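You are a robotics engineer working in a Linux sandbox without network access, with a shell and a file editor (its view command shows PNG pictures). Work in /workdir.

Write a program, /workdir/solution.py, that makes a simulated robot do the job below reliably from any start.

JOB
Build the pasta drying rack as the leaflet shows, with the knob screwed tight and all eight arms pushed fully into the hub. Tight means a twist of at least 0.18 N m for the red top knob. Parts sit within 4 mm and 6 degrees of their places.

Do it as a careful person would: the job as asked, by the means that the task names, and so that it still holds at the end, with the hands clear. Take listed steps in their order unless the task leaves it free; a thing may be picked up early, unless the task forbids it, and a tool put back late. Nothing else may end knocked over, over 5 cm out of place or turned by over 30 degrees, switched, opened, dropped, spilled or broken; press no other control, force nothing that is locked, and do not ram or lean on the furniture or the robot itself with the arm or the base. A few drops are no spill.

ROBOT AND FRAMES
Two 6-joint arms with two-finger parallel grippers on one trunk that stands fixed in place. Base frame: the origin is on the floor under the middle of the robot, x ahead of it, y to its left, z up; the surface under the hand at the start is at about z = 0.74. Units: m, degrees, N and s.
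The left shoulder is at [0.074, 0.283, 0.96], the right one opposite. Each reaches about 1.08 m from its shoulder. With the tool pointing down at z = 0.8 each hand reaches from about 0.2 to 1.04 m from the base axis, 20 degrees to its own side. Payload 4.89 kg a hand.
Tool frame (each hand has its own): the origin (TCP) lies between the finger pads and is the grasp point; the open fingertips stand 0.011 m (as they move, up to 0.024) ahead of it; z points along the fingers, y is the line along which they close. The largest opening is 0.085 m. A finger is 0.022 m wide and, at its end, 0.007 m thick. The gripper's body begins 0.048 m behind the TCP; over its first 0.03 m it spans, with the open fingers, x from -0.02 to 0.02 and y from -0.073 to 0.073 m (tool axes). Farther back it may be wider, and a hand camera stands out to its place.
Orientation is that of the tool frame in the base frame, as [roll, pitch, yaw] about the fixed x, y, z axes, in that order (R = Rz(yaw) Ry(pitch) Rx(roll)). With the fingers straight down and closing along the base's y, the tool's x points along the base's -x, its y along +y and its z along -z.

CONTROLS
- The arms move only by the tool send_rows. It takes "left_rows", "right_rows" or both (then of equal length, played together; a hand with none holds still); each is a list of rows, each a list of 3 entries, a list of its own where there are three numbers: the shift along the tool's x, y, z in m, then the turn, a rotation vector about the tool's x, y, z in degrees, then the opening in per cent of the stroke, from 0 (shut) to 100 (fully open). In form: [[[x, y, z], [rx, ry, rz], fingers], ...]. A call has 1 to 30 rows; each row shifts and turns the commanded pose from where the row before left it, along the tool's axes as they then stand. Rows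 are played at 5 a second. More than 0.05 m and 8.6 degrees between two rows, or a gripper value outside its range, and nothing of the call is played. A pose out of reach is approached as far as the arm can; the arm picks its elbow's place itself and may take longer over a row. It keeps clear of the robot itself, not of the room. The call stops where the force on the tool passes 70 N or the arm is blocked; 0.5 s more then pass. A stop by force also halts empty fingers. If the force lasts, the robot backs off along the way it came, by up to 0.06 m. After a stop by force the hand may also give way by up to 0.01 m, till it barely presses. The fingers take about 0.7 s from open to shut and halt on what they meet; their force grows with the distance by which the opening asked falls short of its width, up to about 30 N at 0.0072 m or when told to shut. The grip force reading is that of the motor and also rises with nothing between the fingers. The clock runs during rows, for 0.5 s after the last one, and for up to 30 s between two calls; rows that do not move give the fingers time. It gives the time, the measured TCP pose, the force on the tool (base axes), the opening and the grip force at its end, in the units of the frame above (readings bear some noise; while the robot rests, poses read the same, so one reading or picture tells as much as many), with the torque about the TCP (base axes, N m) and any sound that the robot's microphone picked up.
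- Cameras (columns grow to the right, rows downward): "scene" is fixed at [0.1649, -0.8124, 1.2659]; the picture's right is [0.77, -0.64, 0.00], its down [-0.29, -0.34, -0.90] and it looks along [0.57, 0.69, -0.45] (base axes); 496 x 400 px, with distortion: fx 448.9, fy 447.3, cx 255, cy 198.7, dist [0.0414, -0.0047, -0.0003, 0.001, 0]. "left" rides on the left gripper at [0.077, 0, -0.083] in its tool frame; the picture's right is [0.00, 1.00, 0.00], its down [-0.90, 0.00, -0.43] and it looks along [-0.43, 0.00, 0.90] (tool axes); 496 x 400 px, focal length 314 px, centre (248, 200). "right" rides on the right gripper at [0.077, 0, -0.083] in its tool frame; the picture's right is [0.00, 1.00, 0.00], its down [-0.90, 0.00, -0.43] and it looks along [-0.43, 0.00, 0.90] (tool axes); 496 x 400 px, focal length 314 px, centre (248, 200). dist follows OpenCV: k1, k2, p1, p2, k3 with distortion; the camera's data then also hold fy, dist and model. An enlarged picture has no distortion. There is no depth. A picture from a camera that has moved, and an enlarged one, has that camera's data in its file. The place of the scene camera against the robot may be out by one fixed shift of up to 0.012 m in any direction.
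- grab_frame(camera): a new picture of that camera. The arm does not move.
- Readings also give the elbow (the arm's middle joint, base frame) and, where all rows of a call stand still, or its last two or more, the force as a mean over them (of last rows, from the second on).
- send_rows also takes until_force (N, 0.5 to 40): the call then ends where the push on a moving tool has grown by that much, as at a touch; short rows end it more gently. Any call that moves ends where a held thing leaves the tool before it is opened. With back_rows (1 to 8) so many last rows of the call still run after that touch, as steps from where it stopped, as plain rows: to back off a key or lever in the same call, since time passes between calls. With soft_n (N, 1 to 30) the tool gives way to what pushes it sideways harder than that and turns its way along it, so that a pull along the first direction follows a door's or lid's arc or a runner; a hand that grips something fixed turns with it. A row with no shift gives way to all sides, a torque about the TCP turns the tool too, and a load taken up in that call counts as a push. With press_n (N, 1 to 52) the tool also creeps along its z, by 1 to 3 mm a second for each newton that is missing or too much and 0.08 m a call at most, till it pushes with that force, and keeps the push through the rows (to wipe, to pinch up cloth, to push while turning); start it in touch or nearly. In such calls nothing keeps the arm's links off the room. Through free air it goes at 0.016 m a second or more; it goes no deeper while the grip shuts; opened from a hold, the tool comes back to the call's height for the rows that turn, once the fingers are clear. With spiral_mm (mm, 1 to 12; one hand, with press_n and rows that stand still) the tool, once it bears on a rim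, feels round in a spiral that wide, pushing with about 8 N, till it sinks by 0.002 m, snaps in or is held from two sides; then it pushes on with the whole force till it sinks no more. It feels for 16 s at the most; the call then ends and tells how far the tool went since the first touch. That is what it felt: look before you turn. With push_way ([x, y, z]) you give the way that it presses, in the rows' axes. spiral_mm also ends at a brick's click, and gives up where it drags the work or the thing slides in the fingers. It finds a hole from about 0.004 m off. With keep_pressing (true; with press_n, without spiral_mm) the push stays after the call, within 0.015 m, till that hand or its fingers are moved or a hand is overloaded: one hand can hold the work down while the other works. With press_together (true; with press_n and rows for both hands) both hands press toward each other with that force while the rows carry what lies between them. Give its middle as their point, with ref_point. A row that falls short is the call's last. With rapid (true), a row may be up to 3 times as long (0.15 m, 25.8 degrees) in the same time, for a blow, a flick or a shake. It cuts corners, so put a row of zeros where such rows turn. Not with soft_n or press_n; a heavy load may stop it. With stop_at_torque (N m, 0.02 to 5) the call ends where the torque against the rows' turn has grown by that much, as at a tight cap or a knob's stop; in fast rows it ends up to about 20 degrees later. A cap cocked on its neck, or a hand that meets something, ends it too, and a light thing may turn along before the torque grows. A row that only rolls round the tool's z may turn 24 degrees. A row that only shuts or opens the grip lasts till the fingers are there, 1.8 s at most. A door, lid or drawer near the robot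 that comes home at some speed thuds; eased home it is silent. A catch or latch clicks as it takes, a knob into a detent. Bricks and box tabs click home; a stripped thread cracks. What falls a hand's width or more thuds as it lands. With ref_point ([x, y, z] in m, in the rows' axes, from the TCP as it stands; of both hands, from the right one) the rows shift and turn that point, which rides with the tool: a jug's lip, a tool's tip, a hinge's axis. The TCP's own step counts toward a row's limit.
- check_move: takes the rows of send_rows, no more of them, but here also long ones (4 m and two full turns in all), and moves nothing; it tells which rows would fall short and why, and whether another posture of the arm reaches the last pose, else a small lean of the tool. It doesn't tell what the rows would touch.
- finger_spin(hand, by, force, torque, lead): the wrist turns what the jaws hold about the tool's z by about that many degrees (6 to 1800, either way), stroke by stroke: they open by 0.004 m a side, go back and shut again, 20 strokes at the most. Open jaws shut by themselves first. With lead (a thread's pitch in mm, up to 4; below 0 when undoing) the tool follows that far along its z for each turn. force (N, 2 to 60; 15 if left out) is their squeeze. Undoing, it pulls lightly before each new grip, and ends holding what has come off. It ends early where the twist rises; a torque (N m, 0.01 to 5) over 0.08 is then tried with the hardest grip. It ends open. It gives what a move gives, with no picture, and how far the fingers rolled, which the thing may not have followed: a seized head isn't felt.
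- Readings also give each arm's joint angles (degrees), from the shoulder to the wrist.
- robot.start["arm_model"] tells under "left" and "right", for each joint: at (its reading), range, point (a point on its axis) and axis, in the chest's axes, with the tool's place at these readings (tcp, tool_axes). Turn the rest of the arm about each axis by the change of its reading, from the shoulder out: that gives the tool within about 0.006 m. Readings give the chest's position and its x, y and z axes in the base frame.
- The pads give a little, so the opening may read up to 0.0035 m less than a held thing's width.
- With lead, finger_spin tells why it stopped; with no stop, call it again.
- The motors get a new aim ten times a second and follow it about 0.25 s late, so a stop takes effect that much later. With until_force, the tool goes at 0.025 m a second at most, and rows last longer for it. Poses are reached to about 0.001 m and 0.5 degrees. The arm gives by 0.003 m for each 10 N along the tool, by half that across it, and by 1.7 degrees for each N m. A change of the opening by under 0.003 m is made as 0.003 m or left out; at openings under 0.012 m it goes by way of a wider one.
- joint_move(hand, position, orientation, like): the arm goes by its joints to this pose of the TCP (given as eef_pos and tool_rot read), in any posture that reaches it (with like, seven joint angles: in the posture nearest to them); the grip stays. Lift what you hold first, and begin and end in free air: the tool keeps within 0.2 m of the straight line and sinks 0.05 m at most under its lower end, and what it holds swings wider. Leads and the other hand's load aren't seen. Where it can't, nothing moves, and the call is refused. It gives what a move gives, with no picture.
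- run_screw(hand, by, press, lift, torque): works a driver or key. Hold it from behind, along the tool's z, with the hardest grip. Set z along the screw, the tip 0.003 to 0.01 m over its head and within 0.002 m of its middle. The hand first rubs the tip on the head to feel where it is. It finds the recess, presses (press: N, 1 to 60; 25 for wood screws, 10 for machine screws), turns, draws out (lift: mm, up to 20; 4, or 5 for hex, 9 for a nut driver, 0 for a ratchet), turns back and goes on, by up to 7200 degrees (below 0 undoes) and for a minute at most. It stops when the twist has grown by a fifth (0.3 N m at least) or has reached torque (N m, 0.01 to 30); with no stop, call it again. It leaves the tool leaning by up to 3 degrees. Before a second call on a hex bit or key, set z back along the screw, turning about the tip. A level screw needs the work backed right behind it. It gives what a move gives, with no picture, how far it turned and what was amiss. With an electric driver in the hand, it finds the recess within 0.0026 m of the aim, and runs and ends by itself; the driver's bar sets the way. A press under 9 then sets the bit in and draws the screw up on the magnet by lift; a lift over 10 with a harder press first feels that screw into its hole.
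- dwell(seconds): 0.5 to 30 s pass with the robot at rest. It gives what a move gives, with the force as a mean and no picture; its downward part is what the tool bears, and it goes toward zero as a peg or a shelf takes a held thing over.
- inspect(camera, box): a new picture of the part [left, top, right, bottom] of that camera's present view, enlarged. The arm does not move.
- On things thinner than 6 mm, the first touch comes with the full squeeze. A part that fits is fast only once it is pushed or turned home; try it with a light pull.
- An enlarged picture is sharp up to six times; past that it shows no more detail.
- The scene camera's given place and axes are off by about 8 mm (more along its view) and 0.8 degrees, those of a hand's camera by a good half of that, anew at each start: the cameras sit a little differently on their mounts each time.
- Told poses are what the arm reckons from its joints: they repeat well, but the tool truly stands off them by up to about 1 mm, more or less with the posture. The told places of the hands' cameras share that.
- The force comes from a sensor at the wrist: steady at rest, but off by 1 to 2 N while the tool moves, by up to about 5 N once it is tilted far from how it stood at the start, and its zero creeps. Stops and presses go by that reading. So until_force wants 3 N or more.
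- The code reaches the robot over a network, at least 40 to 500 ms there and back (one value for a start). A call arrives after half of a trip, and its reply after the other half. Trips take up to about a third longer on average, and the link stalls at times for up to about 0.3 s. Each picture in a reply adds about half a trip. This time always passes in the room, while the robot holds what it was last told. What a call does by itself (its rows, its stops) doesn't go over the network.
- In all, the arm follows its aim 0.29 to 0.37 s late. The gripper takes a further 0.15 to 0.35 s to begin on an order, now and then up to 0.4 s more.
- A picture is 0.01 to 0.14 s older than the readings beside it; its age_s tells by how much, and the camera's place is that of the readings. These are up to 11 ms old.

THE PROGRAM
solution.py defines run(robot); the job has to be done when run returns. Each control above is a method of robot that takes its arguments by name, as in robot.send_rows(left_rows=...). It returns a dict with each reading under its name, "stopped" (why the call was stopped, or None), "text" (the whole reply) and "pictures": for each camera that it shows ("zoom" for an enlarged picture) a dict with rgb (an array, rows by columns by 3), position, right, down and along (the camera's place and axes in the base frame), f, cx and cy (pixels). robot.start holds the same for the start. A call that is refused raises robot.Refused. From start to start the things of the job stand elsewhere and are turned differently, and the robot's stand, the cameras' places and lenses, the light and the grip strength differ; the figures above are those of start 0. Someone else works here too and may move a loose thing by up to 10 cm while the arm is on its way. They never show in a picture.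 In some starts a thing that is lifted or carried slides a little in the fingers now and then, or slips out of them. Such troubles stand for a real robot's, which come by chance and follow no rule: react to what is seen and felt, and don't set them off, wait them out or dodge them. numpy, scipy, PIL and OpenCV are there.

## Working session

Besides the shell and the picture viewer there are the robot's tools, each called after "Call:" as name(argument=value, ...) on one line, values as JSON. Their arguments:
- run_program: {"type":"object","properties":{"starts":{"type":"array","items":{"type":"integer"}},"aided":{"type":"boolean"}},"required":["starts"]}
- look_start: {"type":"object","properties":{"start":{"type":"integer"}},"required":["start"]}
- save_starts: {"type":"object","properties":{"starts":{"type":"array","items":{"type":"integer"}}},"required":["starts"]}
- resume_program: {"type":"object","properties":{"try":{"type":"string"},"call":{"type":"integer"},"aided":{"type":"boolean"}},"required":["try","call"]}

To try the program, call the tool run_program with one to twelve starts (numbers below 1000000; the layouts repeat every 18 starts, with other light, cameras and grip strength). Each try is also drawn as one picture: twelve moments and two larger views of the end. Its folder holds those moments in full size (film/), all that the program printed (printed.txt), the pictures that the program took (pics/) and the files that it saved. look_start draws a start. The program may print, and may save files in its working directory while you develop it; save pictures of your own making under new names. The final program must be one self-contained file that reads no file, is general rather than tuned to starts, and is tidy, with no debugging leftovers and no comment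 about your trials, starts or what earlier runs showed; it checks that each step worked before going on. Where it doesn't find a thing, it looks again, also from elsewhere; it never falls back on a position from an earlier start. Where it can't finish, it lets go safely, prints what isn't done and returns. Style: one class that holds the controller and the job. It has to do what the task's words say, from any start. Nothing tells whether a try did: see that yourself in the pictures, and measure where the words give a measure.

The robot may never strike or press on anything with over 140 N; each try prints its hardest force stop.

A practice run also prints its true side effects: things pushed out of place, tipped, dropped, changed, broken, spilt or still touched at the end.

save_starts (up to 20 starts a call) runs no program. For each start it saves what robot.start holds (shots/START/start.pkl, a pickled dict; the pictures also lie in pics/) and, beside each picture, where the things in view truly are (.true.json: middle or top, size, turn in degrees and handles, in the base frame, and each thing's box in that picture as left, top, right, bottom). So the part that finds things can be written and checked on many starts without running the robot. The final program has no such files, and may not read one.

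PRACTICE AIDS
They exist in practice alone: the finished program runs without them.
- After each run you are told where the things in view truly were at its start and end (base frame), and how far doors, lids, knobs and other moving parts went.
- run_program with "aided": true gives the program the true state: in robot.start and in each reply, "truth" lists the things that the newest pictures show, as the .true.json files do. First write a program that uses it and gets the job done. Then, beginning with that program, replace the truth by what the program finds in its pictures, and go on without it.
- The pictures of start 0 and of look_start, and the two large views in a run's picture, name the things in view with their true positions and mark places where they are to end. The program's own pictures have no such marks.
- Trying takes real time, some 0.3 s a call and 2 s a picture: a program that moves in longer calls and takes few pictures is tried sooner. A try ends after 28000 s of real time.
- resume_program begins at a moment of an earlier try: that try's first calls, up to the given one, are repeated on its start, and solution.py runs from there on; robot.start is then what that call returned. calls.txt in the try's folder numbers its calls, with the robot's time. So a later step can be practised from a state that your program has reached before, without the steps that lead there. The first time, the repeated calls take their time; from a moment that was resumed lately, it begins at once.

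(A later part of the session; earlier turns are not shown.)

```bash
cd /workdir; cat src/d_*.py src/e_*.py
```

```text
# ---------------------------------------------------------------- measuring in pictures

TABLE_COLOUR = np.array([72.0, 95.0, 80.0])


def colour_gain(rgb):
    """Factors that take out a camera's brightness and colour cast, judged by the green table."""
    smooth = cv2.GaussianBlur(rgb, (0, 0), 2).astype(np.float32).reshape(-1, 3)
    red, green, blue = smooth.T
    greenness = (2 * green - 1.5 * red - 0.5 * blue) / (smooth.sum(1) + 30)
    return TABLE_COLOUR / np.median(smooth[greenness > 0.6 * np.percentile(greenness, 90)], axis=0)


def colour_signals(rgb):
    red, green, blue = np.moveaxis(rgb, -1, 0)
    return {"red": red - 1.5 * green + 0.5 * blue, "wood": np.minimum(red - blue, 2 * (green - blue))}


def make_view(picture, gain, mount_error, opening):
    """A hand camera's picture, ready for measuring."""
    axes = Rotation.from_matrix(np.c_[picture["right"], picture["down"], picture["along"]]).as_matrix()
    told = pose(picture["position"], axes)
    rgb = cv2.GaussianBlur((picture["rgb"] * gain).astype(np.float32), (0, 0), 0.7)
    tool = told @ inverse(MOUNT)
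    return Record(rgb=rgb, signals=colour_signals(rgb), at=told @ mount_error, tool=tool, opening=opening,
                  focus=picture["f"], centre=np.array([picture["cx"], picture["cy"]]),
                  size=np.array(rgb.shape[1::-1]), cover=[Record(shape=hand_shape(opening), at=tool)])


def project(view, points):
    local = (points - view.at[:3, 3]) @ view.at[:3, :3]
    return local[..., :2] / np.maximum(local[..., 2:], 0.01) * view.focus + view.centre


def sample(image, pixels):
    pixels = (pixels - 0.5).astype(np.float32)
    return cv2.remap(image, pixels[..., 0], pixels[..., 1], cv2.INTER_LINEAR, borderMode=cv2.BORDER_REPLICATE)


def in_picture(view, pixels, border=3):
    return ((pixels > border) & (pixels < view.size - border)).all(-1)


def hidden(eye, points, things):
    """Which points one of the things hides from the eye."""
    covered = np.zeros(len(points), bool)
    for thing in things:
        back = inverse(thing.at)
        start = apply(back, eye)
        rays = apply(back, points) - start
        span = length(rays)
        rays = rays / span[:, None]
        for each in thing.shape.solids:
            along = rays @ (each.middle - start)
            near = ~covered & (along ** 2 > length(each.middle - start) ** 2 - each.radius ** 2)
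            if near.any():
                rate = rays[near] @ each.planes[:, :3].T + 1e-12
                crossing = -(each.planes[:, :3] @ start + each.planes[:, 3] + 0.0003) / rate
                enters = np.where(rate < 0, crossing, 0).max(1)
                leaves = np.where(rate > 0, crossing, 9).min(1)
                covered[near] = (enters < leaves) & (enters < span[near] - 0.002)
    return covered


def outline(thing, view, cover, step=3.0):
    """The visible edges of a thing: points in its frame, their outward normals in the picture, and colours."""
    eye = apply(inverse(thing.at), view.at[:3, 3])
    hulls = []
    for each in thing.shape.solids:
        pixels = project(view, apply(thing.at, each.corners))
        if (pixels.max(0) > 0).all() and (pixels.min(0) < view.size).all():
            order = cv2.convexHull(pixels.astype(np.float32), returnPoints=False)[:, 0]
            hulls.append((each.corners[order], pixels[order], each.colour, 1))
    rims = [(rim, project(view, apply(thing.at, rim)), colour, -1) for rim, out, colour in thing.shape.rims
            if angle(out, eye - rim.mean(0)) < 72]
    points, normals, red = [np.zeros((0, 3))], [np.zeros((0, 2))], [np.zeros(0, bool)]
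    for corners, pixels, colour, outward in hulls + rims:
        if colour == "steel":
            continue
        sides = np.roll(pixels, -1, 0) - pixels
        spans = length(sides) + 1e-9
        ends = np.r_[0, np.cumsum(spans)]
        marks = np.arange(step / 2, ends[-1], step)
        side = np.searchsorted(ends, marks) - 1
        share = ((marks - ends[side]) / spans[side])[:, None]
        found = corners[side] + (np.roll(corners, -1, 0) - corners)[side] * share
        winding = np.sign((pixels[:, 0] * sides[:, 1] - pixels[:, 1] * sides[:, 0]).sum())
        normal = outward * winding * sides[side, ::-1] * (1, -1) / spans[side, None]
        beside = project(view, apply(thing.at, found)) + 1.5 * normal
        keep = in_picture(view, beside, 4)
        for _, other, other_colour, _ in hulls if outward > 0 else ():
            if other is not pixels and other_colour == colour:
                edges, offsets = np.roll(other, -1, 0) - other, beside[:, None] - other
                keep &= (edges[:, 0] * offsets[..., 1] < edges[:, 1] * offsets[..., 0]).any(1)
        points.append(found[keep])
        normals.append(normal[keep])
        red.append(np.full(keep.sum(), colour == "red"))
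    points, normals, red = map(np.concatenate, (points, normals, red))
    seen = ~hidden(view.at[:3, 3], apply(thing.at, points), [thing, *cover, *view.cover])
    return points[seen], normals[seen], red[seen]


def find_edges(view, pixels, normals, red, reach):
    """How far along each normal the part's colour ends, and whether it does so clearly."""
    steps = np.arange(-int(reach) - 4, int(reach) + 5)
    lines = pixels[:, None] + normals[:, None] * steps[:, None]
    signal = np.where(red[:, None], sample(view.signals["red"], lines), sample(view.signals["wood"], lines))
    fall, steps = signal[:, :-2] - signal[:, 2:], steps[1:-1]
    best = (fall * np.exp(-0.5 * (steps / (reach + 1)) ** 2))[:, 2:-2].argmax(1) + 2
    around = np.take_along_axis(fall, best[:, None] + np.arange(-2, 3), 1)
    weights = np.maximum(around - 0.3 * around[:, 2:3], 0) + 1e-9
    inside = np.take_along_axis(signal, best[:, None] - 1, 1)[:, 0]
    return steps[best] + weights @ np.arange(-2, 3) / weights.sum(1), (around[:, 2] > 5) & (inside > 8)


def freedom(pivot, millimetres, degrees):
    """How far a thing may be off its assumed pose, along and about the axes of a pivot."""
    return pivot, np.r_[np.broadcast_to(millimetres, 3) / 1000, np.radians(np.broadcast_to(degrees, 3))]


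def fit(movable, views, reaches, cover=(), adrift=(), drift=(1e-6, 1e-6)):
    """Moves things, given as (thing, freedom), until their outlines lie on the edges in the views.

    Each thing gets `match`, the share of its visible outline that lies on an edge, `seen`, the number of
    outline points, and `doubt`, the covariance about its pivot. The views that are adrift move too, all
    alike, by about the drift (mm, degrees), and that correction is returned.
    """
    spreads = np.concatenate([spread for _, (_, spread) in movable] + [freedom(None, *drift)[1]])
    guesses, cameras = [thing.at for thing, _ in movable], [view.at for view in adrift]
    change = np.zeros(len(spreads))
    for reach in reaches:
        marks = []
        for (index, (thing, _)), view in product(enumerate(movable), views):
            others = [other for other, _ in movable if other is not thing]
            points, normals, red = outline(thing, view, [*others, *cover])
            if len(points):
                pixels = project(view, apply(thing.at, points))
                scale = view.focus / length(apply(thing.at, points.mean(0)) - view.at[:3, 3])
                offsets, clear = find_edges(view, pixels, normals, red, max(reach * scale, 1.5))
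                marks.append(Record(index=index, view=view, points=points[clear], normals=normals[clear],
                                    edges=(pixels + normals * offsets[:, None])[clear], count=len(points),
                                    loose=max(0.4 * reach * scale, 0.6), near=max(0.0006 * scale, 1.0)))
        for _ in range(4):
            stiffness, pull = np.diag(spreads ** -2), -change / spreads ** 2
            for mark in marks:
                thing, (pivot, _) = movable[mark.index]
                places = apply(thing.at, mark.points)
                local = apply(inverse(mark.view.at), places)
                mark.misses = ((project(mark.view, places) - mark.edges) * mark.normals).sum(1)
                slope = np.c_[mark.normals, -(mark.normals * local[:, :2]).sum(1) / local[:, 2]]
                slope *= mark.view.focus / local[:, 2:]
                turned_slope = slope @ mark.view.at[:3, :3].T @ pivot[:3, :3]
                rates = np.c_[turned_slope, np.cross(apply(inverse(pivot), places), turned_slope),
                              -np.c_[slope, np.cross(local, slope)] * any(mark.view is view for view in adrift)]
                weighted = rates.T / (1 + (mark.misses / mark.loose) ** 2) ** 2 / (2 * mark.loose) ** 2
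                columns = np.r_[6 * mark.index:6 * mark.index + 6, -6:0]
                stiffness[np.ix_(columns, columns)] += weighted @ rates
                pull[columns] -= weighted @ mark.misses
            change += np.linalg.solve(stiffness, pull)
            for (thing, (pivot, _)), guess, own in zip(movable, guesses, change.reshape(-1, 6)):
                thing.at = pivot @ twist(own) @ inverse(pivot) @ guess
            for view, camera in zip(adrift, cameras):
                view.at = camera @ twist(change[-6:])
    doubt = np.linalg.inv(stiffness)
    for index, (thing, _) in enumerate(movable):
        own = [mark for mark in marks if mark.index == index]
        thing.seen = sum(mark.count for mark in own)
        thing.match = sum((abs(mark.misses) < mark.near).sum() for mark in own) / max(thing.seen, 1)
        thing.doubt = doubt[6 * index:6 * index + 6, 6 * index:6 * index + 6]
    return twist(change[-6:])


def locate(movable, views, cover=(), adrift=()):
    """Fits things that should be near their assumed poses; where they match badly, also from farther off."""
    things = [thing for thing, _ in movable]
    guesses, results = [(each, each.at) for each in (*things, *adrift)], []
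    for reaches in ((0.005, 0.003), (0.016, 0.011, 0.007, 0.005, 0.003)):
        for each, at in guesses:
            each.at = at
        fit(movable, views, (*reaches, 0.0015, 0.0008, 0.0004), cover, adrift, drift=(1.2, 0.1))
        results.append([dict(vars(thing)) for thing in things])
        if all(thing.match > 0.75 for thing in things):
            break
    for thing, best in zip(things, max(results, key=lambda result: sum(each["match"] for each in result))):
        vars(thing).update(best)


# ---------------------------------------------------------------- finding things on the table

CELL = 0.003
GRID = np.stack(np.meshgrid(np.arange(0.25, 1.3, CELL), np.arange(-0.95, 0.85, CELL), indexing="ij"), -1)
LEAFLET_WIDTH, LEAFLET_DEPTH, LEAFLET_HEIGHT = 0.42, 0.193, 0.265
KIT = {"lower foot": 1, "upper foot": 1, "post": 1, "hub": 1, "collar": 1, "knob": 1, "arm": 8}
FEET = ("lower foot", "upper foot")
UPRIGHT, LYING = pose(), turn(Y, 90)

# The ways that each kind can rest, with the headings to try; larger kinds come first.
RESTS = {
    "tray": [(UPRIGHT, range(0, 180, 5))],
    "post": [(LYING, range(0, 360, 5))],
    "lower foot": [(UPRIGHT, range(0, 180, 5))],
    "upper foot": [(UPRIGHT, range(0, 180, 5))],
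    "hub": [(UPRIGHT, range(0, 45, 15))],
    "block": [(UPRIGHT, range(0, 90, 15))],
    "knob": [(UPRIGHT, [0])],
    "arm": [(turn(Y, 88.7), range(0, 360, 5))],
    "collar": [(UPRIGHT, [0])],
}


def resting(kind, rest):
    """The pose of a part that rests on the plane z = 0, with its middle over the origin."""
    centred = rest @ shift(-SHAPES[kind].middle)
    return shift(-apply(centred, SHAPES[kind].skin)[:, 2].min() * Z) @ centred


@cache
def stencils(kind, way, yaw):
    """For each colour of a resting part, a filter that is positive on it and negative around it."""
    at = turn(Z, yaw) @ resting(kind, RESTS[kind][way][0])
    half = int(length(apply(at, SHAPES[kind].skin)[:, :2]).max() / CELL) + 5
    areas = {}
    for each in SHAPES[kind].solids:
        area = areas.setdefault(each.colour, np.zeros((8 * half + 4,) * 2, np.uint8))
        corners = (apply(at, each.corners)[:, 1::-1] / CELL + half) * 4 + 2
        cv2.fillConvexPoly(area, cv2.convexHull(corners.astype(np.int32)), 1)
    areas = {colour: area.reshape(2 * half + 1, 4, -1, 4).mean((1, 3)) for colour, area in areas.items()}
    beside = ndimage.distance_transform_edt(sum(areas.values()) < 0.3) > 1
    rings = {colour: beside & (ndimage.distance_transform_edt(area < 0.3) < 3.5) for colour, area in areas.items()}
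    return {colour: (area / area.sum() - 0.8 * rings[colour] / rings[colour].sum()).astype(np.float32)
            for colour, area in areas.items() if colour != "steel"}


def from_above(view, height):
    """The picture laid onto the grid at a height; black where the camera does not see that place."""
    rgb = view.rgb.copy()
    for each in view.cover[0].shape.solids:
        cv2.fillConvexPoly(rgb, cv2.convexHull(project(view, apply(view.tool, each.corners)).astype(np.int32)), 0)
    pixels = project(view, np.dstack([GRID, np.full(GRID.shape[:2], height)]))
    return sample(rgb, pixels) * in_picture(view, pixels, 1)[..., None]


def largest_patch(mask):
    labels, count = ndimage.label(mask)
    return labels == 1 + np.bincount(labels.ravel(), minlength=2)[1:].argmax()


def find_table(views, height):
    """The table top: its height, and for each grid cell how far that lies inside its edge."""
    green = np.zeros(GRID.shape[:2], bool)
    for view in views:
        r, g, b = np.moveaxis(from_above(view, height), -1, 0)
        green |= (g > 1.17 * r) & (g > 1.1 * b) & (g > 45)
    patch = cv2.morphologyEx(ndimage.binary_closing(green).astype(np.uint8), cv2.MORPH_OPEN, np.ones((19, 19)))
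    top = np.zeros(patch.shape, np.uint8)
    cv2.fillConvexPoly(top, cv2.convexHull(np.argwhere(patch)[:, ::-1].astype(np.int32)), 1)
    inside = (ndimage.distance_transform_edt(top) - ndimage.distance_transform_edt(1 - top)) * CELL
    return Record(height=height, inside=inside)


def cells(points):
    index = np.rint((np.asarray(points)[..., :2] - GRID[0, 0]) / CELL).astype(int)
    return tuple(np.moveaxis(np.clip(index, 0, np.array(GRID.shape[:2]) - 1), -1, 0))


def find_leaflet(views, table):
    """The leaflet, which stands like a tent, from its lower front edge; None where there is none."""
    white = np.zeros(GRID.shape[:2], bool)
    for view in views:
        r, g, b = np.moveaxis(from_above(view, table.height), -1, 0)
        white |= (r > 110) & (b > 0.85 * r) & (g < 1.13 * r)
    white = ndimage.binary_opening(white & (table.inside > 0.02), iterations=2)
    patch = largest_patch(ndimage.binary_closing(white, iterations=4))
    columns = np.flatnonzero(patch.any(0))
    if len(columns) * CELL < LEAFLET_WIDTH / 2:
        return None
    front = GRID[patch.argmax(0)[columns], columns]
    yaws = np.arange(-40, 40, 0.5)
    depths = front @ np.array([np.cos(np.radians(yaws)), np.sin(np.radians(yaws))])
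    edge = np.percentile(depths, 10, axis=0)
    best = (abs(depths - edge) < 0.006).sum(0).argmax()
    ends = front[depths[:, best] < edge[best] + 0.04][[0, -1]]
    sideways = apply(turn(Z, -yaws[best]), [*ends.mean(0), 0])[1]
    tent = np.array([(x, y, z) for x, z in ((0, 0), (LEAFLET_DEPTH / 2, LEAFLET_HEIGHT), (LEAFLET_DEPTH, 0))
                     for y in (-LEAFLET_WIDTH / 2, LEAFLET_WIDTH / 2)])
    return Record(kind="leaflet", shape=shape([(tent, "paper")], spacing=0.008),
                  at=turn(Z, yaws[best]) @ shift(edge[best], sideways, table.height))


def candidates(kind, maps, table):
    """Resting poses at which the colour maps look like this kind, the best first."""
    found = []
    for (corner, colours), (way, (rest, yaws)) in product(maps, enumerate(RESTS[kind])):
        scores = np.array([np.min([cv2.filter2D(colours[colour], -1, stencil, borderType=cv2.BORDER_CONSTANT)
                                   for colour, stencil in stencils(kind, way, yaw).items()], axis=0) for yaw in yaws])
        best = scores.max(0)
        for row, column in np.argwhere((best > 0.2) & (best == ndimage.maximum_filter(best, 7))):
            at = shift(*GRID[corner[0] + row, corner[1] + column], table.height)
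            found.append((best[row, column],
                          at @ turn(Z, yaws[scores[:, row, column].argmax()]) @ resting(kind, rest)))
    return sorted(found, key=lambda each: -each[0])


def lying_freedom(thing, millimetres=6, degrees=5, least_rise=0):
    """The freedom of a loose thing, which may also lean on another one if it is long."""
    axis = thing.at[:3, 2] if thing.kind in ("arm", "post") else thing.at[:3, 0]
    rise, roll, lean = {"arm": (8, 0.01, 6), "post": (5, 20, 3)}.get(thing.kind, (1.5, 0.5, 0.5))
    return freedom(shift(middle(thing)) @ turn(Z, heading(axis)),
                   (millimetres, millimetres, max(rise, least_rise)), (roll, lean, degrees))


def footprint(things):
    covered = np.zeros(GRID.shape[:2], bool)
    for thing in things:
        covered[cells(skin(thing))] = True
    return cv2.dilate(covered.astype(np.uint8), np.ones((2, 2))) > 0


def overlap(thing, others):
    """The share of a thing that lies on or under others, seen from above; small things may lie in the tray."""
    ignored = ("leaflet", "tray") if thing.kind in ("arm", "knob", "hub") else ("leaflet",)
    return footprint([other for other in others if other.kind not in ignored])[cells(skin(thing))].mean()


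def best_reading(guess, views, cover, least_rise=0):
    """Fits a loose thing, trying also the poses and kinds that look almost the same."""
    readings = [part(guess.kind, guess.at)]
    fit([(readings[0], lying_freedom(guess, least_rise=least_rise))], views, (0.008, 0.005, 0.003, 0.0015), cover)
    if readings[0].match < 0.3:
        return readings[0]
    rolls = {"hub": (0, 45), "post": (0, 22.5, 45, 67.5)}.get(guess.kind, [0])
    readings = [part(kind, readings[0].at @ turn(Z, roll))
                for kind, roll in product(FEET if guess.kind in FEET else [guess.kind], rolls)]
    for each in readings:
        fit([(each, lying_freedom(each, least_rise=least_rise))], views, (0.002, 0.001, 0.0005), cover)
    best = max(readings, key=lambda each: each.match)
    best.notch_up = readings[0].match - readings[-1].match
    return best


def colour_maps(views, table, known=()):
    """For each view, how red and how wooden the table looks in front of the leaflet."""
    free = table.inside > -0.03
    for thing in known:
        if thing.kind == "leaflet":
            local = apply(inverse(thing.at), np.dstack([GRID, np.zeros(free.shape)]))
            free &= (local[..., 0] < 0.005) | (abs(local[..., 1]) > LEAFLET_WIDTH / 2 + local[..., 0] / 4)
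    maps = []
    for view in views:
        rgb = from_above(view, table.height + 0.012) * free[..., None]
        for window in ndimage.find_objects(rgb.any(2).astype(int)):
            signals = colour_signals(rgb[window])
            maps.append(((window[0].start, window[1].start),
                         {"wood": np.clip(signals["wood"] / 70, 0, 1), "red": np.clip(signals["red"] / 45, 0, 1)}))
    return maps


def foot_places(views, table):
    """Poses at which the lower foot of a standing rack could be."""
    for _, at in candidates("lower foot", colour_maps(views, table), table)[:8]:
        yield from (at @ turn(Z, yaw) for yaw in range(0, 360, 90))


def search(views, table, wanted, known=(), least_rise=0):
    """Looks for so many things of each kind, apart from the known ones."""
    maps, found = colour_maps(views, table, known), []
    for kind in RESTS:
        kinds = [each for each in (FEET if kind in FEET else [kind]) for _ in range(wanted.get(each, 0))]
        if not kinds or kind == FEET[1]:
            continue
        tried, chosen = [], []
        for score, at in candidates(kind, maps, table):
            sure = [other for other in tried if other.match > 0.8]
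            if len(tried) >= 10 + 3 * len(kinds) or len(sure) >= len(kinds) and score < 0.5:
                break
            if overlap(part(kind, at), [*known, *found, *sure]) < 0.5:
                tried.append(best_reading(part(kind, at), views, [*known, *found], least_rise))
                tried[-1].score = score
        for thing in sorted(tried, key=lambda each: -each.match - each.score / 2):
            good = thing.match > (0.55 if kind in KIT else 0.35) and thing.seen > 8
            if good and len(chosen) < len(kinds) and overlap(thing, [*known, *found, *chosen]) < 0.5:
                chosen.append(thing)
        if kind in FEET and len(chosen) == len(kinds) == 2:
            for thing, own in zip(sorted(chosen, key=lambda each: -each.notch_up), FEET):
                thing.kind, thing.shape = own, SHAPES[own]
        found += chosen
    return found


# ---------------------------------------------------------------- ways to take a part

LOOK_BACK = 0.11

# Where a lying round part can be taken: (place along its axis, width, cost).
STATIONS = {
    "post": [(z / 1000, 0.024, abs(z - 85) / 60) for z in (60, 85, 110, 135, 158)],
    "arm": [(z / 1000, 0.010, abs(z - 80) / 40) for z in (35, 50, 65, 73, 80, 90, 100)],
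    "hub": [(0.014, 0.058, 0)],
    "collar": [(0.006, 0.034, 0)],
    "knob": [(0.015, 0.032, 0)],
}


def upright(thing):
    return abs(thing.at[2, 2]) > 0.7


def pinches(thing):
    """The places where the fingers can close on a thing: (point, direction, width, cost)."""
    axes = thing.at[:3, :3]
    if thing.kind in FEET:
        return [(apply(thing.at, (x / 1000, 0, 0.014)), axes[:, 1], 0.036, abs(abs(x) - 36) / 40)
                for x in (-75, -55, -36, 36, 55, 75)]
    if upright(thing):
        z, width, _ = (0.198, 0.034, 0) if thing.kind == "post" else STATIONS[thing.kind][0]
        return [(apply(thing.at, z * Z), axes @ turn(Z, yaw)[:3, 0], width, 0)
                for yaw in range(0, 180, 45 if thing.kind == "hub" else 15)]
    return [(apply(thing.at, z * Z), unit(np.cross(Z, axes[:, 2])), width, cost)
            for z, width, cost in STATIONS[thing.kind]]


def grips(thing, tilts, table_height):
    """Tool poses for taking a thing from above, tilted about the fingers' line of closing."""
    deepest = {"arm": 0.008, "post": 0.012, "collar": 0.0035, "knob": 0.009, "hub": 0.005}.get(thing.kind, 0.007)
    found = []
    for (point, closing, width, cost), side, tilt in product(pinches(thing), (1, -1), tilts):
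        up = Z
        if not upright(thing):
            up = np.cross(thing.at[:3, 2], closing)
            up = up * np.sign(up[2])
        y = side * unit(closing - (closing @ up) * up)
        depth = min(deepest, point[2] - table_height - 0.001)
        lean = np.radians(tilt)
        corner = np.array([-0.011 * np.clip(tilt / 15, -1, 1), 0, fingertip(width)])
        turned_down = pose(point - depth * up, np.c_[np.cross(y, up), y, up]) @ turn(Y, 180 + tilt)
        spare = (0.011 - abs(corner[0])) * abs(np.sin(lean))
        found.append(Record(tool=shift(spare * up) @ turned_down @ shift(-corner), width=width, tilt=tilt,
                            point=point, cost=cost + abs(tilt) / 40))
    return found


def fit_for_work(thing, grip):
    """Whether a part can go from this grip straight to its seat."""
    toward_camera = thing.at[:3, 2] @ grip.tool[:3, 0]
    station = apply(inverse(thing.at), grip.point)[2]
    if thing.kind == "arm":
        return toward_camera > 0 and 0.07 < station < 0.095
    if thing.kind == "post" and not upright(thing):
        return toward_camera < 0 and station < 0.12
    return thing.at[2, 2] > 0.7


def laid_down(thing, grip):
    """The pose over the origin in which a held part is put down; one that has toppled gets a quarter turn."""
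    at = pose(axes=thing.at[:3, :3])
    if thing.kind in ("hub", "collar", "knob") and at[2, 2] < 0.7:
        at = turn(grip.tool[:3, 1], -90 * np.sign(grip.tilt)) @ at
    axis = at[:3, 2]
    level = unit(axis * (1, 1, 0)) + (0.023 * Z if thing.kind == "arm" else 0)
    return resting(thing.kind, swing(axis, np.sign(axis[2]) * Z if abs(axis[2]) > 0.7 else level) @ at)


def lies_on(upper, lower):
    """Whether one thing lies on another."""
    above, below = skin(upper), skin(lower)
    if above[:, 2].max() < below[:, 2].max() - 0.012 or length(middle(upper) - middle(lower)) > 0.3:
        return False
    over = cKDTree(below[:, :2]).query(above[:, :2], distance_upper_bound=0.002)[0] < 1
    under = cKDTree(above[:, :2]).query(below[:, :2], distance_upper_bound=0.002)[0] < 1
    return over.sum() > 5 and above[over, 2].mean() > below[under, 2].mean() + 0.004


def room_around(things):
    """For each grid cell, how far it is from the nearest of the things."""
    return ndimage.distance_transform_edt(~footprint(things)) * CELL


def free_spots(thing, flat, room, height):
    """Poses where a part can lie, given its pose over the origin: roomy and near ones first."""
    places = GRID[::6, ::6][(room[::6, ::6] > 0.02) & (GRID[::6, ::6, 0] < 0.9)]
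    found = []
    for yaw in range(-180, 180, 20):
        at = turn(Z, yaw) @ flat
        gaps = room[cells(places[:, None] + apply(at, thing.shape.skin[::25])[:, :2])].min(1)
        costs = 0.06 * length(places - middle(thing)[:2]) - np.minimum(gaps, 0.04) + abs(yaw) / 40000
        costs[gaps < 0.012] = np.inf
        while np.isfinite(costs).any():
            best = costs.argmin()
            found.append((costs[best], shift(*places[best], height) @ at))
            costs[length(places - places[best]) < 0.06] = np.inf
    return [at for _, at in sorted(found, key=lambda each: each[0])]
```

```bash
cd /workdir; cat src/f_*.py
```

```text
# ---------------------------------------------------------------- the controller and the job

TABLE_HEIGHT, SITE_RADIUS = 0.74, 0.128
SIDE = {"left": 1, "right": -1}
PARKED = {"left": tool_down((0.42, 0.36, 1.10)), "right": tool_down((0.42, -0.46, 1.10))}
SURVEY = {"left": (0.38, 0.09), "right": (-0.48, -0.19)}
FACING = 90.0  # the heading of the hub's hole that takes the next arm
HOLD_TILT, ARM_TILT, POST_TILT = -22, -12, 32
KNOB_TWIST, PROOF_TWIST = 0.28, 0.23
PATIENCE = 6  # setbacks in a row before giving up

# For each part of the stack: the part that it is lined up with, the height over its place at which it meets
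# the rack, the turn after which it looks the same, and the tilt of the hand that watches.
STACK = {
    "upper foot": Record(onto="lower foot", entry=0.028, symmetry=180, watch=-30),
    "post": Record(onto="upper foot", entry=0.027, symmetry=90, watch=-30),
    "hub": Record(onto="post", entry=0.052, symmetry=90, watch=-55),
    "collar": Record(onto="hub", entry=0.024, symmetry=15, watch=-55),
    "knob": Record(onto="hub", entry=0.005, symmetry=15, watch=-55),
}

Setback = RuntimeError  # raised where a step does not go as planned


class RackBuilder:
    """The right hand stacks the parts while the left one watches; then it holds the hub for the arms."""

    def __init__(self, robot):
        self.robot, self.reply = robot, robot.start
        self.aim = {hand: self.tool(hand) for hand in SIDE}
        self.asked = dict.fromkeys(SIDE, STROKE)
        self.held = dict.fromkeys(SIDE)
        self.bracing = dict.fromkeys(SIDE, False)
        self.lens = robot.start["pictures"]
        self.gain = {hand: colour_gain(self.lens[hand]["rgb"]) for hand in SIDE}
        self.mount_error = dict.fromkeys(SIDE, pose())
        self.table = Record(height=TABLE_HEIGHT, inside=None)
        self.wall = np.zeros((0, 3))
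        self.fixtures, self.loose, self.built = [], [], []
        self.rack, self.pivot = None, None
        self.tight, self.setbacks = False, 0

    # ------------------------------------------------------------ moving

    def tool(self, hand):
        axes = Rotation.from_euler("xyz", self.reply[hand + "_tool_rot"], degrees=True).as_matrix()
        return pose(self.reply[hand + "_eef_pos"], axes)

    def opening(self, hand):
        return self.reply[hand + "_opening"]

    def send(self, hand, poses, **options):
        """Plays the poses as rows; says whether the force or torque asked for has stopped them."""
        for first in range(0, len(poses), 30):
            rows, last = [], self.aim[hand]
            for each in poses[first:first + 30]:
                rows.append([apply(inverse(last), each[:3, 3]).tolist(), rotation_vector(last, each).tolist(),
                             100 * self.asked[hand] / STROKE])
                last = each
            self.reply = self.robot.send_rows(**{hand + "_rows": rows}, **options)
            tool, stopped = self.tool(hand), self.reply["stopped"]
            short = length(tool[:3, 3] - last[:3, 3]) > 0.004 or length(rotation_vector(tool, last)) > 3
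            self.aim[hand] = tool if stopped or short or "press_n" in options else last
            if stopped and (not options or "left the tool" in stopped):
                raise Setback(stopped)
            if stopped:
                return True
        return False

    def move(self, hand, goal, step=0.045, **options):
        return self.send(hand, straight(self.aim[hand], goal, step), **options)

    def grip(self, hand, opening):
        self.asked[hand] = min(opening, STROKE)
        self.send(hand, [self.aim[hand]])

    def things(self):
        return [*self.fixtures, *self.loose, *self.built]

    def obstacles(self, things, *more):
        return cKDTree(np.vstack([self.wall, *map(skin, things), *more]))

    def arm_and_load(self, hand, tool):
        load = [apply(tool, skin(self.held[hand]))] if self.held[hand] else []
        return np.vstack([arm_points(hand, tool, self.opening(hand)), *load])

    def clearance(self, hand, tool, opening, around, load=None):
        """The least gap between the arm, with its load, and the obstacles; below zero where it can't be."""
        joints = joints_for(hand, tool, -2)
        heights = hand_heights(tool, opening) - self.table.height
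        if joints is None or heights[0] < -0.001:
            return -1.0
        centres, radii = link_balls(hand, joints)
        gaps = [(around.query(centres, distance_upper_bound=0.12)[0] - radii).min(),
                (centres[:, 2] - radii).min() - self.table.height, heights[2:].min()]
        near = around.query_ball_point(apply(tool, (0.01, 0, -0.065)), 0.14)
        if near:
            gaps.append(hand_gaps(tool, opening, around.data[near]).min())
        if load:
            points = apply(tool, skin(load)[::11])
            gaps += [around.query(points, distance_upper_bound=0.06)[0].min() - 0.003,
                     points[:, 2].min() - self.table.height]
        return min(gaps)

    def route(self, hand, goal, around):
        """A free way to the goal: directly, or else higher up and nearer to the robot."""
        start, opening = self.aim[hand], max(self.asked[hand], self.opening(hand))

        def gap(tool):
            return self.clearance(hand, tool, opening, around, self.held[hand])

        def free(tool, growth):
            return gap(tool) >= min(0.02, *(room - 0.002 + growth * length(tool[:3, 3] - end[:3, 3])
                                            for end, room in ends))

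        def detour(tool, height, inward):
            back = unit((apply(MIRROR[hand], SHOULDER) - tool[:3, 3]) * (1, 1, 0))
            return shift(max(self.table.height + height - tool[2, 3], 0) * Z + inward * back) @ tool

        ends = [(start, max(gap(start), -0.005)), (goal, gap(goal))]
        if ends[1][1] < 0.003:
            return None
        for growth, (early, late), height in product((0.2, 0.03), ((0, 0), (0.12, 0), (0, 0.12), (0.15, 0.15), (0.3, 0.3)),
                                                     (0, 0.14, 0.22, 0.3, 0.38, 0.46, 0.56)):
            up, over = detour(start, height, early), detour(goal, height, late)
            joints = joints_for(hand, up, -2), joints_for(hand, over)
            if joints[0] is None or joints[1] is None:
                continue
            poses = straight(start, up) if not np.allclose(start, up) else []
            poses += by_joints(hand, *joints) + (straight(over, goal) if not np.allclose(over, goal) else [])
            if all(free(each, growth) for each in poses):
                return poses
        return None

    def reach(self, hand, goals, *reserved):
        """Goes to the first of the goals that has a free way and gives its number, or None."""
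        other = OTHER[hand]
        around = self.obstacles(self.things(), self.arm_and_load(other, self.aim[other]), *reserved)
        for number, goal in enumerate(goals):
            poses = self.route(hand, goal, around)
            if poses:
                self.send(hand, [*poses, goal])
                return number
        return None

    def travel(self, hand, goals, *reserved):
        number = self.reach(hand, goals, *reserved)
        if number is None:
            raise Setback(f"the {hand} hand has no free way")
        if length(self.aim[hand][:3, 3] - goals[number][:3, 3]) > 0.012:
            raise Setback(f"the {hand} hand fell short of its goal")
        return number

    def release(self, hand):
        """Lets go of the rack, if the hand is bracing it."""
        if self.bracing[hand]:
            self.bracing[hand] = False
            self.grip(hand, self.opening(hand) + 0.02)
            self.move(hand, self.aim[hand] @ shift(-0.07 * Z))

    def park(self, hand):
        self.release(hand)
        if not np.allclose(self.aim[hand], PARKED[hand], atol=0.01):
            self.travel(hand, [PARKED[hand]])

    # ------------------------------------------------------------ looking

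    def look(self, hand, points=None):
        """A view from the hand's camera, enlarged on the given points."""
        if points is None:
            picture = self.robot.grab_frame(camera=hand)["pictures"][hand]
        else:
            whole = self.lens[hand]
            size = np.array(whole["rgb"].shape[1::-1])
            camera = Record(at=self.aim[hand] @ MOUNT @ self.mount_error[hand], focus=whole["f"],
                            centre=np.array([whole["cx"], whole["cy"]]))
            pixels = np.clip(project(camera, points), 0, size)
            half = size / 2 * np.clip(((np.ptp(pixels, axis=0) + 40) / size).max(), 0.3, 1)
            centre = np.clip((pixels.min(0) + pixels.max(0)) / 2, half, size - half)
            box = np.r_[centre - half, centre + half].round().astype(int).tolist()
            picture = self.robot.inspect(camera=hand, box=box)["pictures"]["zoom"]
        view = make_view(picture, self.gain[hand], self.mount_error[hand], self.opening(hand))
        view.hand, other = hand, OTHER[hand]
        view.cover.append(Record(shape=hand_shape(self.opening(other)), at=self.aim[other]))
        return view

    def watch(self, hand, spot, distance, tilt, yaws, zoom=None, reserved=()):
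        """Views of a place from about these headings, as far as the hand can get there."""
        self.asked[hand], views = STROKE, []
        for yaw in yaws:
            goals = [looking_at(spot, distance + farther, yaw + aside, tilt + steeper)
                     for farther, steeper, aside in product((0, 0.06), (0, 15, 30), (0, -15, 15, -30))]
            if self.reach(hand, goals, *reserved) is not None:
                views.append(self.look(hand, zoom))
        return views

    def overview(self, hand):
        """Views of the hand's half of the table from above."""
        self.park(OTHER[hand])
        self.asked[hand], views = STROKE, []
        for y in SURVEY[hand]:
            place = np.array([0.67 - 0.02 * (self.setbacks % 3), y, self.table.height + 0.4])
            self.travel(hand, [tool_down(place + offset, tilt=15) for offset in (0, 0.04 * Z, -0.06 * Y, 0.06 * Y)])
            views.append(self.look(hand))
        return views

    def calibrate(self, hand, views):
        """Finds how the hand's camera sits on its mount, by looking at the parts from several sides."""
        marks = []
        for view in views:
            wanted = {"post": 1, "lower foot": 1, "upper foot": 1, "hub": 1, "knob": 1, "arm": 8}
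            marks += [mark for mark in search([view], self.table, wanted, [*self.fixtures, *marks], least_rise=15)
                      if mark.match > 0.8 and mark.seen > 20]
        if len(marks) < 2:
            raise Setback(f"the {hand} camera sees too few parts")
        for mark in marks:
            mark.at = shift((self.table.height - skin(mark)[:, 2].min()) * Z) @ mark.at
        places = np.array([middle(mark) for mark in marks])
        crowding = np.exp(-(length(places[:, None] - places) / 0.15) ** 2).sum(1)
        target = places[(crowding - 12 * length(places[:, :2] - (0.66, 0.2 * SIDE[hand]))).argmax()]
        for distance, yaw, tilt in ((0.26, 100, 40), (0.32, 0, -15), (0.2, 0, 15), (0.26, -100, 40)):
            if self.reach(hand, [looking_at(target, distance, yaw, tilt - less) for less in (0, 15, 30)]) is not None:
                views.append(self.look(hand))
        for reaches in ((0.016, 0.012, 0.008, 0.005, 0.003), (0.003, 0.0015, 0.0008, 0.0005)):
            error = fit([(mark, lying_freedom(mark, 10, least_rise=2)) for mark in marks], views, reaches,
                        adrift=views, drift=(8, 0.86))
            self.mount_error[hand] = self.mount_error[hand] @ error
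            marks = [mark for mark in marks if mark.match > 0.6]
            if len(marks) < 2:
                raise Setback(f"the {hand} camera's views do not agree")
        return marks

    def map_room(self, views, height):
        """Finds the table, the leaflet on it and the wall along its left edge."""
        self.table = find_table(views, height)
        edge = GRID[self.table.inside > 0][:, 1].max()
        self.wall = np.array([(x, edge, z) for x in np.arange(0.1, 1.3, 0.015) for z in np.arange(0.7, 1.5, 0.015)])
        leaflet = find_leaflet(views, self.table)
        self.fixtures = [leaflet] if leaflet else []

    def take_stock(self):
        """Calibrates both cameras, finds all that is on the table and chooses where the rack is to stand."""
        self.mount_error = dict.fromkeys(SIDE, pose())
        views, heights = [], []
        for hand in SIDE:
            own = self.overview(hand)
            views += own
            self.map_room(views, self.table.height)
            heights += [skin(mark)[:, 2].min() for mark in self.calibrate(hand, own)]
        self.map_room(views, np.percentile(heights, 35))
        self.find_loose(views)
        self.choose_site()

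    def missing(self):
        return {kind: count - sum(thing.kind == kind for thing in self.things()) for kind, count in KIT.items()}

    def find_loose(self, views):
        """Finds the tray, the block and the loose parts; looks from more places if any part is missing."""
        for again in (False, True):
            for hand in SIDE if again else ():
                self.park(OTHER[hand])
                for x, y, yaw in ((0.55, 0.4, 0), (0.88, 0.35, 30), (0.85, 0.05, -30), (0.6, 0.08, -60)):
                    spot = np.array([x, y * SIDE[hand] - 0.07, self.table.height])
                    views = views + self.watch(hand, spot, 0.33, 5, [yaw * SIDE[hand]])
            self.loose = []
            leaflet = [thing for thing in self.fixtures if thing.kind == "leaflet"]
            found = search(views, self.table, dict(self.missing(), tray=1, block=1), [*leaflet, *self.built])
            self.loose = [thing for thing in found if thing.kind in KIT]
            fixtures = {thing.kind: thing for thing in (*self.fixtures, *found) if thing.kind not in KIT}
            self.fixtures = list(fixtures.values())
            self.note("stock", views[0], *found)
            if not any(self.missing().values()):
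                break

    def confirm(self, hand, thing, close=False):
        """Measures a thing afresh from where the hand is; says whether it is still there."""
        view, cover = self.look(hand, skin(thing)), without(self.things(), thing)
        if close:
            seen = part(thing.kind, thing.at)
            fit([(seen, lying_freedom(seen, 2, 1))], [view], (0.003, 0.0015, 0.0006), cover)
        else:
            seen = best_reading(thing, [view], cover)
        self.note("confirm", view, seen)
        if seen.match < 0.55 or seen.seen < 20:
            return False
        thing.at = seen.at
        return True

    def note(self, *args):
        pass

    # ------------------------------------------------------------ picking up and putting down

    def free_grips(self, hand, thing, tilts, around, suits=None):
        """The grips on a thing that the hand can make without touching anything else, the best first."""
        free = []
        for grip in grips(thing, tilts, self.table.height):
            if suits and not suits(thing, grip):
                continue
            ends = [joints_for(hand, grip.tool @ shift(-back * Z), 2) for back in (0, LOOK_BACK)]
            if ends[0] is None or ends[1] is None:
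                continue
            for spare in (0.024, 0.016, 0.009):
                grip.hand, grip.opening = hand, min(grip.width + spare, STROKE)
                gaps = [self.clearance(hand, grip.tool @ shift(-back * Z), grip.opening, around)
                        for back in (0, 0.03, 0.07, LOOK_BACK)]
                if min(gaps) > (0.003 if spare > 0.01 else 0.001) and gaps[-1] > 0.008:
                    grip.cost += 60 * (0.024 - spare) + 100 * max(0.012 - min(gaps), 0) + abs(ends[0][5]) / 400
                    free.append(grip)
                    break
        return sorted(free, key=lambda grip: grip.cost)

    def take(self, thing, options):
        """Goes to a thing by one of these grips, looks at it from close by and shuts the fingers on it."""
        first = self.setbacks % len(options)
        for grip in options[first:] + options[:first]:
            hand = grip.hand
            self.asked[hand] = grip.opening
            if self.reach(hand, [grip.tool @ shift(-LOOK_BACK * Z)]) is not None:
                break
        else:
            raise Setback(f"there is no free way to the {thing.kind}")
        stood = thing.at[2, 2]
        if not self.confirm(hand, thing) or abs(thing.at[2, 2] - stood) > 0.5:
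            raise Setback(f"the {thing.kind} does not lie as it did")
        tool = min((each.tool for each in grips(thing, [grip.tilt], self.table.height)),
                   key=lambda each: length(each[:3, 3] - grip.tool[:3, 3]) + length(rotation_vector(each, grip.tool)) / 500)
        self.move(hand, tool @ shift(-0.04 * Z))
        self.move(hand, tool, until_force=6)
        if length(self.aim[hand][:3, 3] - tool[:3, 3]) > 0.004 or not self.confirm(hand, thing, close=True):
            self.move(hand, tool @ shift(-LOOK_BACK * Z))
            raise Setback(f"the {thing.kind} is not between the fingers")
        self.grip(hand, 0)
        self.loose, self.built = without(self.loose, thing), without(self.built, thing)
        self.held[hand] = Record(kind=thing.kind, shape=thing.shape, at=inverse(self.aim[hand]) @ thing.at,
                                 width=grip.width, origin=thing.at)
        return grip

    def pick(self, thing, options):
        grip = self.take(thing, options)
        self.move(grip.hand, shift(0.055 * Z) @ self.aim[grip.hand], step=0.02)
        self.check_hold(grip.hand)
        return grip

    def holds(self, hand):
        return -0.005 < self.opening(hand) - self.held[hand].width < 0.004

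    def check_hold(self, hand):
        if not self.holds(hand):
            raise Setback(f"the {self.held[hand].kind} is not in the fingers as it should be")

    def let_go(self, hand, spare=0.014, back=0.07):
        """Opens the fingers and draws them back; gives the thing that they held."""
        held, self.held[hand] = self.held[hand], None
        thing = part(held.kind, self.aim[hand] @ held.at)
        self.grip(hand, max(held.width, self.opening(hand)) + spare)
        self.move(hand, self.aim[hand] @ shift(-back * Z))
        return thing

    def put_down(self, hand, places):
        """Puts the held thing down at the first of these poses that it can get to."""
        tools = [at @ inverse(self.held[hand].at) for at in places]
        tool = tools[self.travel(hand, [shift(0.055 * Z) @ each for each in tools])]
        self.check_hold(hand)
        self.move(hand, shift(0.025 * Z) @ tool)
        self.move(hand, shift(-0.0005 * Z) @ tool, step=0.003, until_force=4)
        self.loose.append(self.let_go(hand, spare=0.01))
        return self.loose[-1]

    # ------------------------------------------------------------ making room

    def choose_site(self):
        """Chooses a place for the rack that both hands reach and from which little has to be moved."""
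        places = GRID[(abs(GRID - (0.69, -0.13)) < (0.1, 0.16)).all(-1)]
        index = cells(places)
        costs = 8 * length(places - (0.69, -0.13)) + 1000 * np.maximum(SITE_RADIUS - self.table.inside[index], 0)
        for thing in self.things():
            room = room_around([thing])[index]
            if thing.kind not in KIT:
                costs += 1000 * np.maximum((0.19 if thing.kind == "leaflet" else SITE_RADIUS + 0.01) - room, 0)
            elif thing.kind != "lower foot":
                costs += room < SITE_RADIUS + 0.005
        self.rack = shift(*places[costs.argmin()], self.table.height)

    def room_for_rack(self, kind):
        """Points on what the rack, and the hand on it, will take up by the time that a part is fetched."""
        if kind in (*FEET, "post"):
            return np.zeros((0, 3))
        rings = [(radius, 28) for radius in range(10, 115, 10)] + [(30, z) for z in range(28, 305, 8)]
        rings += [(radius, z) for radius in range(35, 160, 10) for z in (234, 250)] if kind == "arm" else []
        points = self.rack[:3, 3] + np.vstack([ring(radius, z, 64) for radius, z in rings])
        if kind == "arm":
            points = np.vstack([points, arm_points("right", self.hub_grip(self.rack, 0), STROKE)])
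        return points

    def working_grips(self, thing, things):
        """The grips from which a part can go to its seat, with these things and the rack in the way."""
        hand = "left" if thing.kind == "arm" else "right"
        tilt = {"arm": ARM_TILT, "post": POST_TILT}.get(thing.kind, 0)
        around = self.obstacles(without(things, thing), self.room_for_rack(thing.kind))
        return self.free_grips(hand, thing, [tilt], around, fit_for_work)

    def burden(self, thing):
        return [other for other in without(self.loose, thing) if lies_on(other, thing)]

    def better_places(self, thing, grip, around):
        """A few poses to which this grip can bring a part, and at which it is ready for its turn."""
        others = without(self.things(), thing)
        flat, held = laid_down(thing, grip), inverse(thing.at) @ grip.tool
        if flat[2, 2] < -0.7:
            return []
        room = np.minimum.reduce([room_around(others), self.table.inside - 0.04,
                                  length(GRID - self.rack[:2, 3]) - SITE_RADIUS - 0.01])
        toppled = thing.kind not in ("arm", "post") and flat[2, 2] < 0.7
        found, tested = [], 0
        for at in free_spots(thing, flat, room, self.table.height):
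            tools = [at @ held, at @ held @ shift(-0.07 * Z), shift(0.055 * Z) @ at @ held]
            if any(joints_for(grip.hand, tool, 4) is None for tool in tools):
                continue
            if all(self.clearance(grip.hand, tool, grip.width + 0.012, around) > 0.008 for tool in tools):
                ready = self.working_grips(part(thing.kind, at), others)
                if toppled or (ready and ready[0].cost < 1.6):
                    found.append(at)
                tested += 1
            if len(found) == 3 or tested > (12 if found else 150):
                break
        return found

    def put_aside(self, thing, tried=()):
        """Moves a part to a better place, or first another one that hinders that."""
        hinderers = self.burden(thing)
        if not hinderers:
            around = self.obstacles(without(self.things(), thing))
            options = [grip for hand in SIDE for grip in self.free_grips(hand, thing, (0, -20, 20, -33, 35, 57), around)]
            options.sort(key=lambda grip: grip.cost)
            kinds = {(grip.hand, grip.tilt, grip.tool[:3, 0] @ thing.at[:3, 2] > 0): grip for grip in options[::-1]}
            options = sorted(kinds.values(), key=lambda grip: grip.cost)
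            for grip in options[self.setbacks:] + options[:self.setbacks]:
                places = self.better_places(thing, grip, around)
                if places:
                    self.release(grip.hand)
                    self.park(OTHER[grip.hand])
                    before = thing.at
                    self.pick(thing, [grip])
                    moved = inverse(before) @ thing.at
                    self.put_down(grip.hand, [at @ pose(axes=moved[:3, :3]) @ swing(moved[2, :3], Z) for at in places])
                    return
            own = cKDTree(skin(thing))
            gaps = [(own.query(skin(other))[0].min(), other) for other in without(self.loose, thing)]
            hinderers = [other for gap, other in sorted(gaps, key=lambda each: each[0]) if gap < 0.06]
        hinderers = without(hinderers, *tried)
        if not hinderers or len(tried) > 3:
            raise Setback(f"the {thing.kind} can't be moved to a better place")
        self.put_aside(hinderers[0], (*tried, thing))

    def clear_site(self):
        """Moves away what lies where the rack turns, and what could not be taken later on."""
        def awkward(thing):
            on_site = length(skin(thing)[:, :2] - self.rack[:2, 3]).min() < SITE_RADIUS
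            return on_site and thing.kind != "lower foot" or not self.working_grips(thing, self.fixtures)

        for _ in range(2 * len(self.loose)):
            thing = next(filter(awkward, self.loose), None)
            if not thing:
                return
            self.put_aside(thing)

    def choose(self, kind):
        """A loose part of this kind and the grips for it; what hinders is moved first."""
        for _ in range(5):
            things = sorted((thing for thing in self.loose if thing.kind == kind),
                            key=lambda thing: length(middle(thing) - self.rack[:3, 3]))
            if not things:
                raise Setback(f"no {kind} is to be seen")
            for thing in things:
                options = [] if self.burden(thing) else self.working_grips(thing, self.things())
                if options:
                    return thing, options
            self.put_aside(things[0])
        raise Setback(f"no {kind} can be taken")
```

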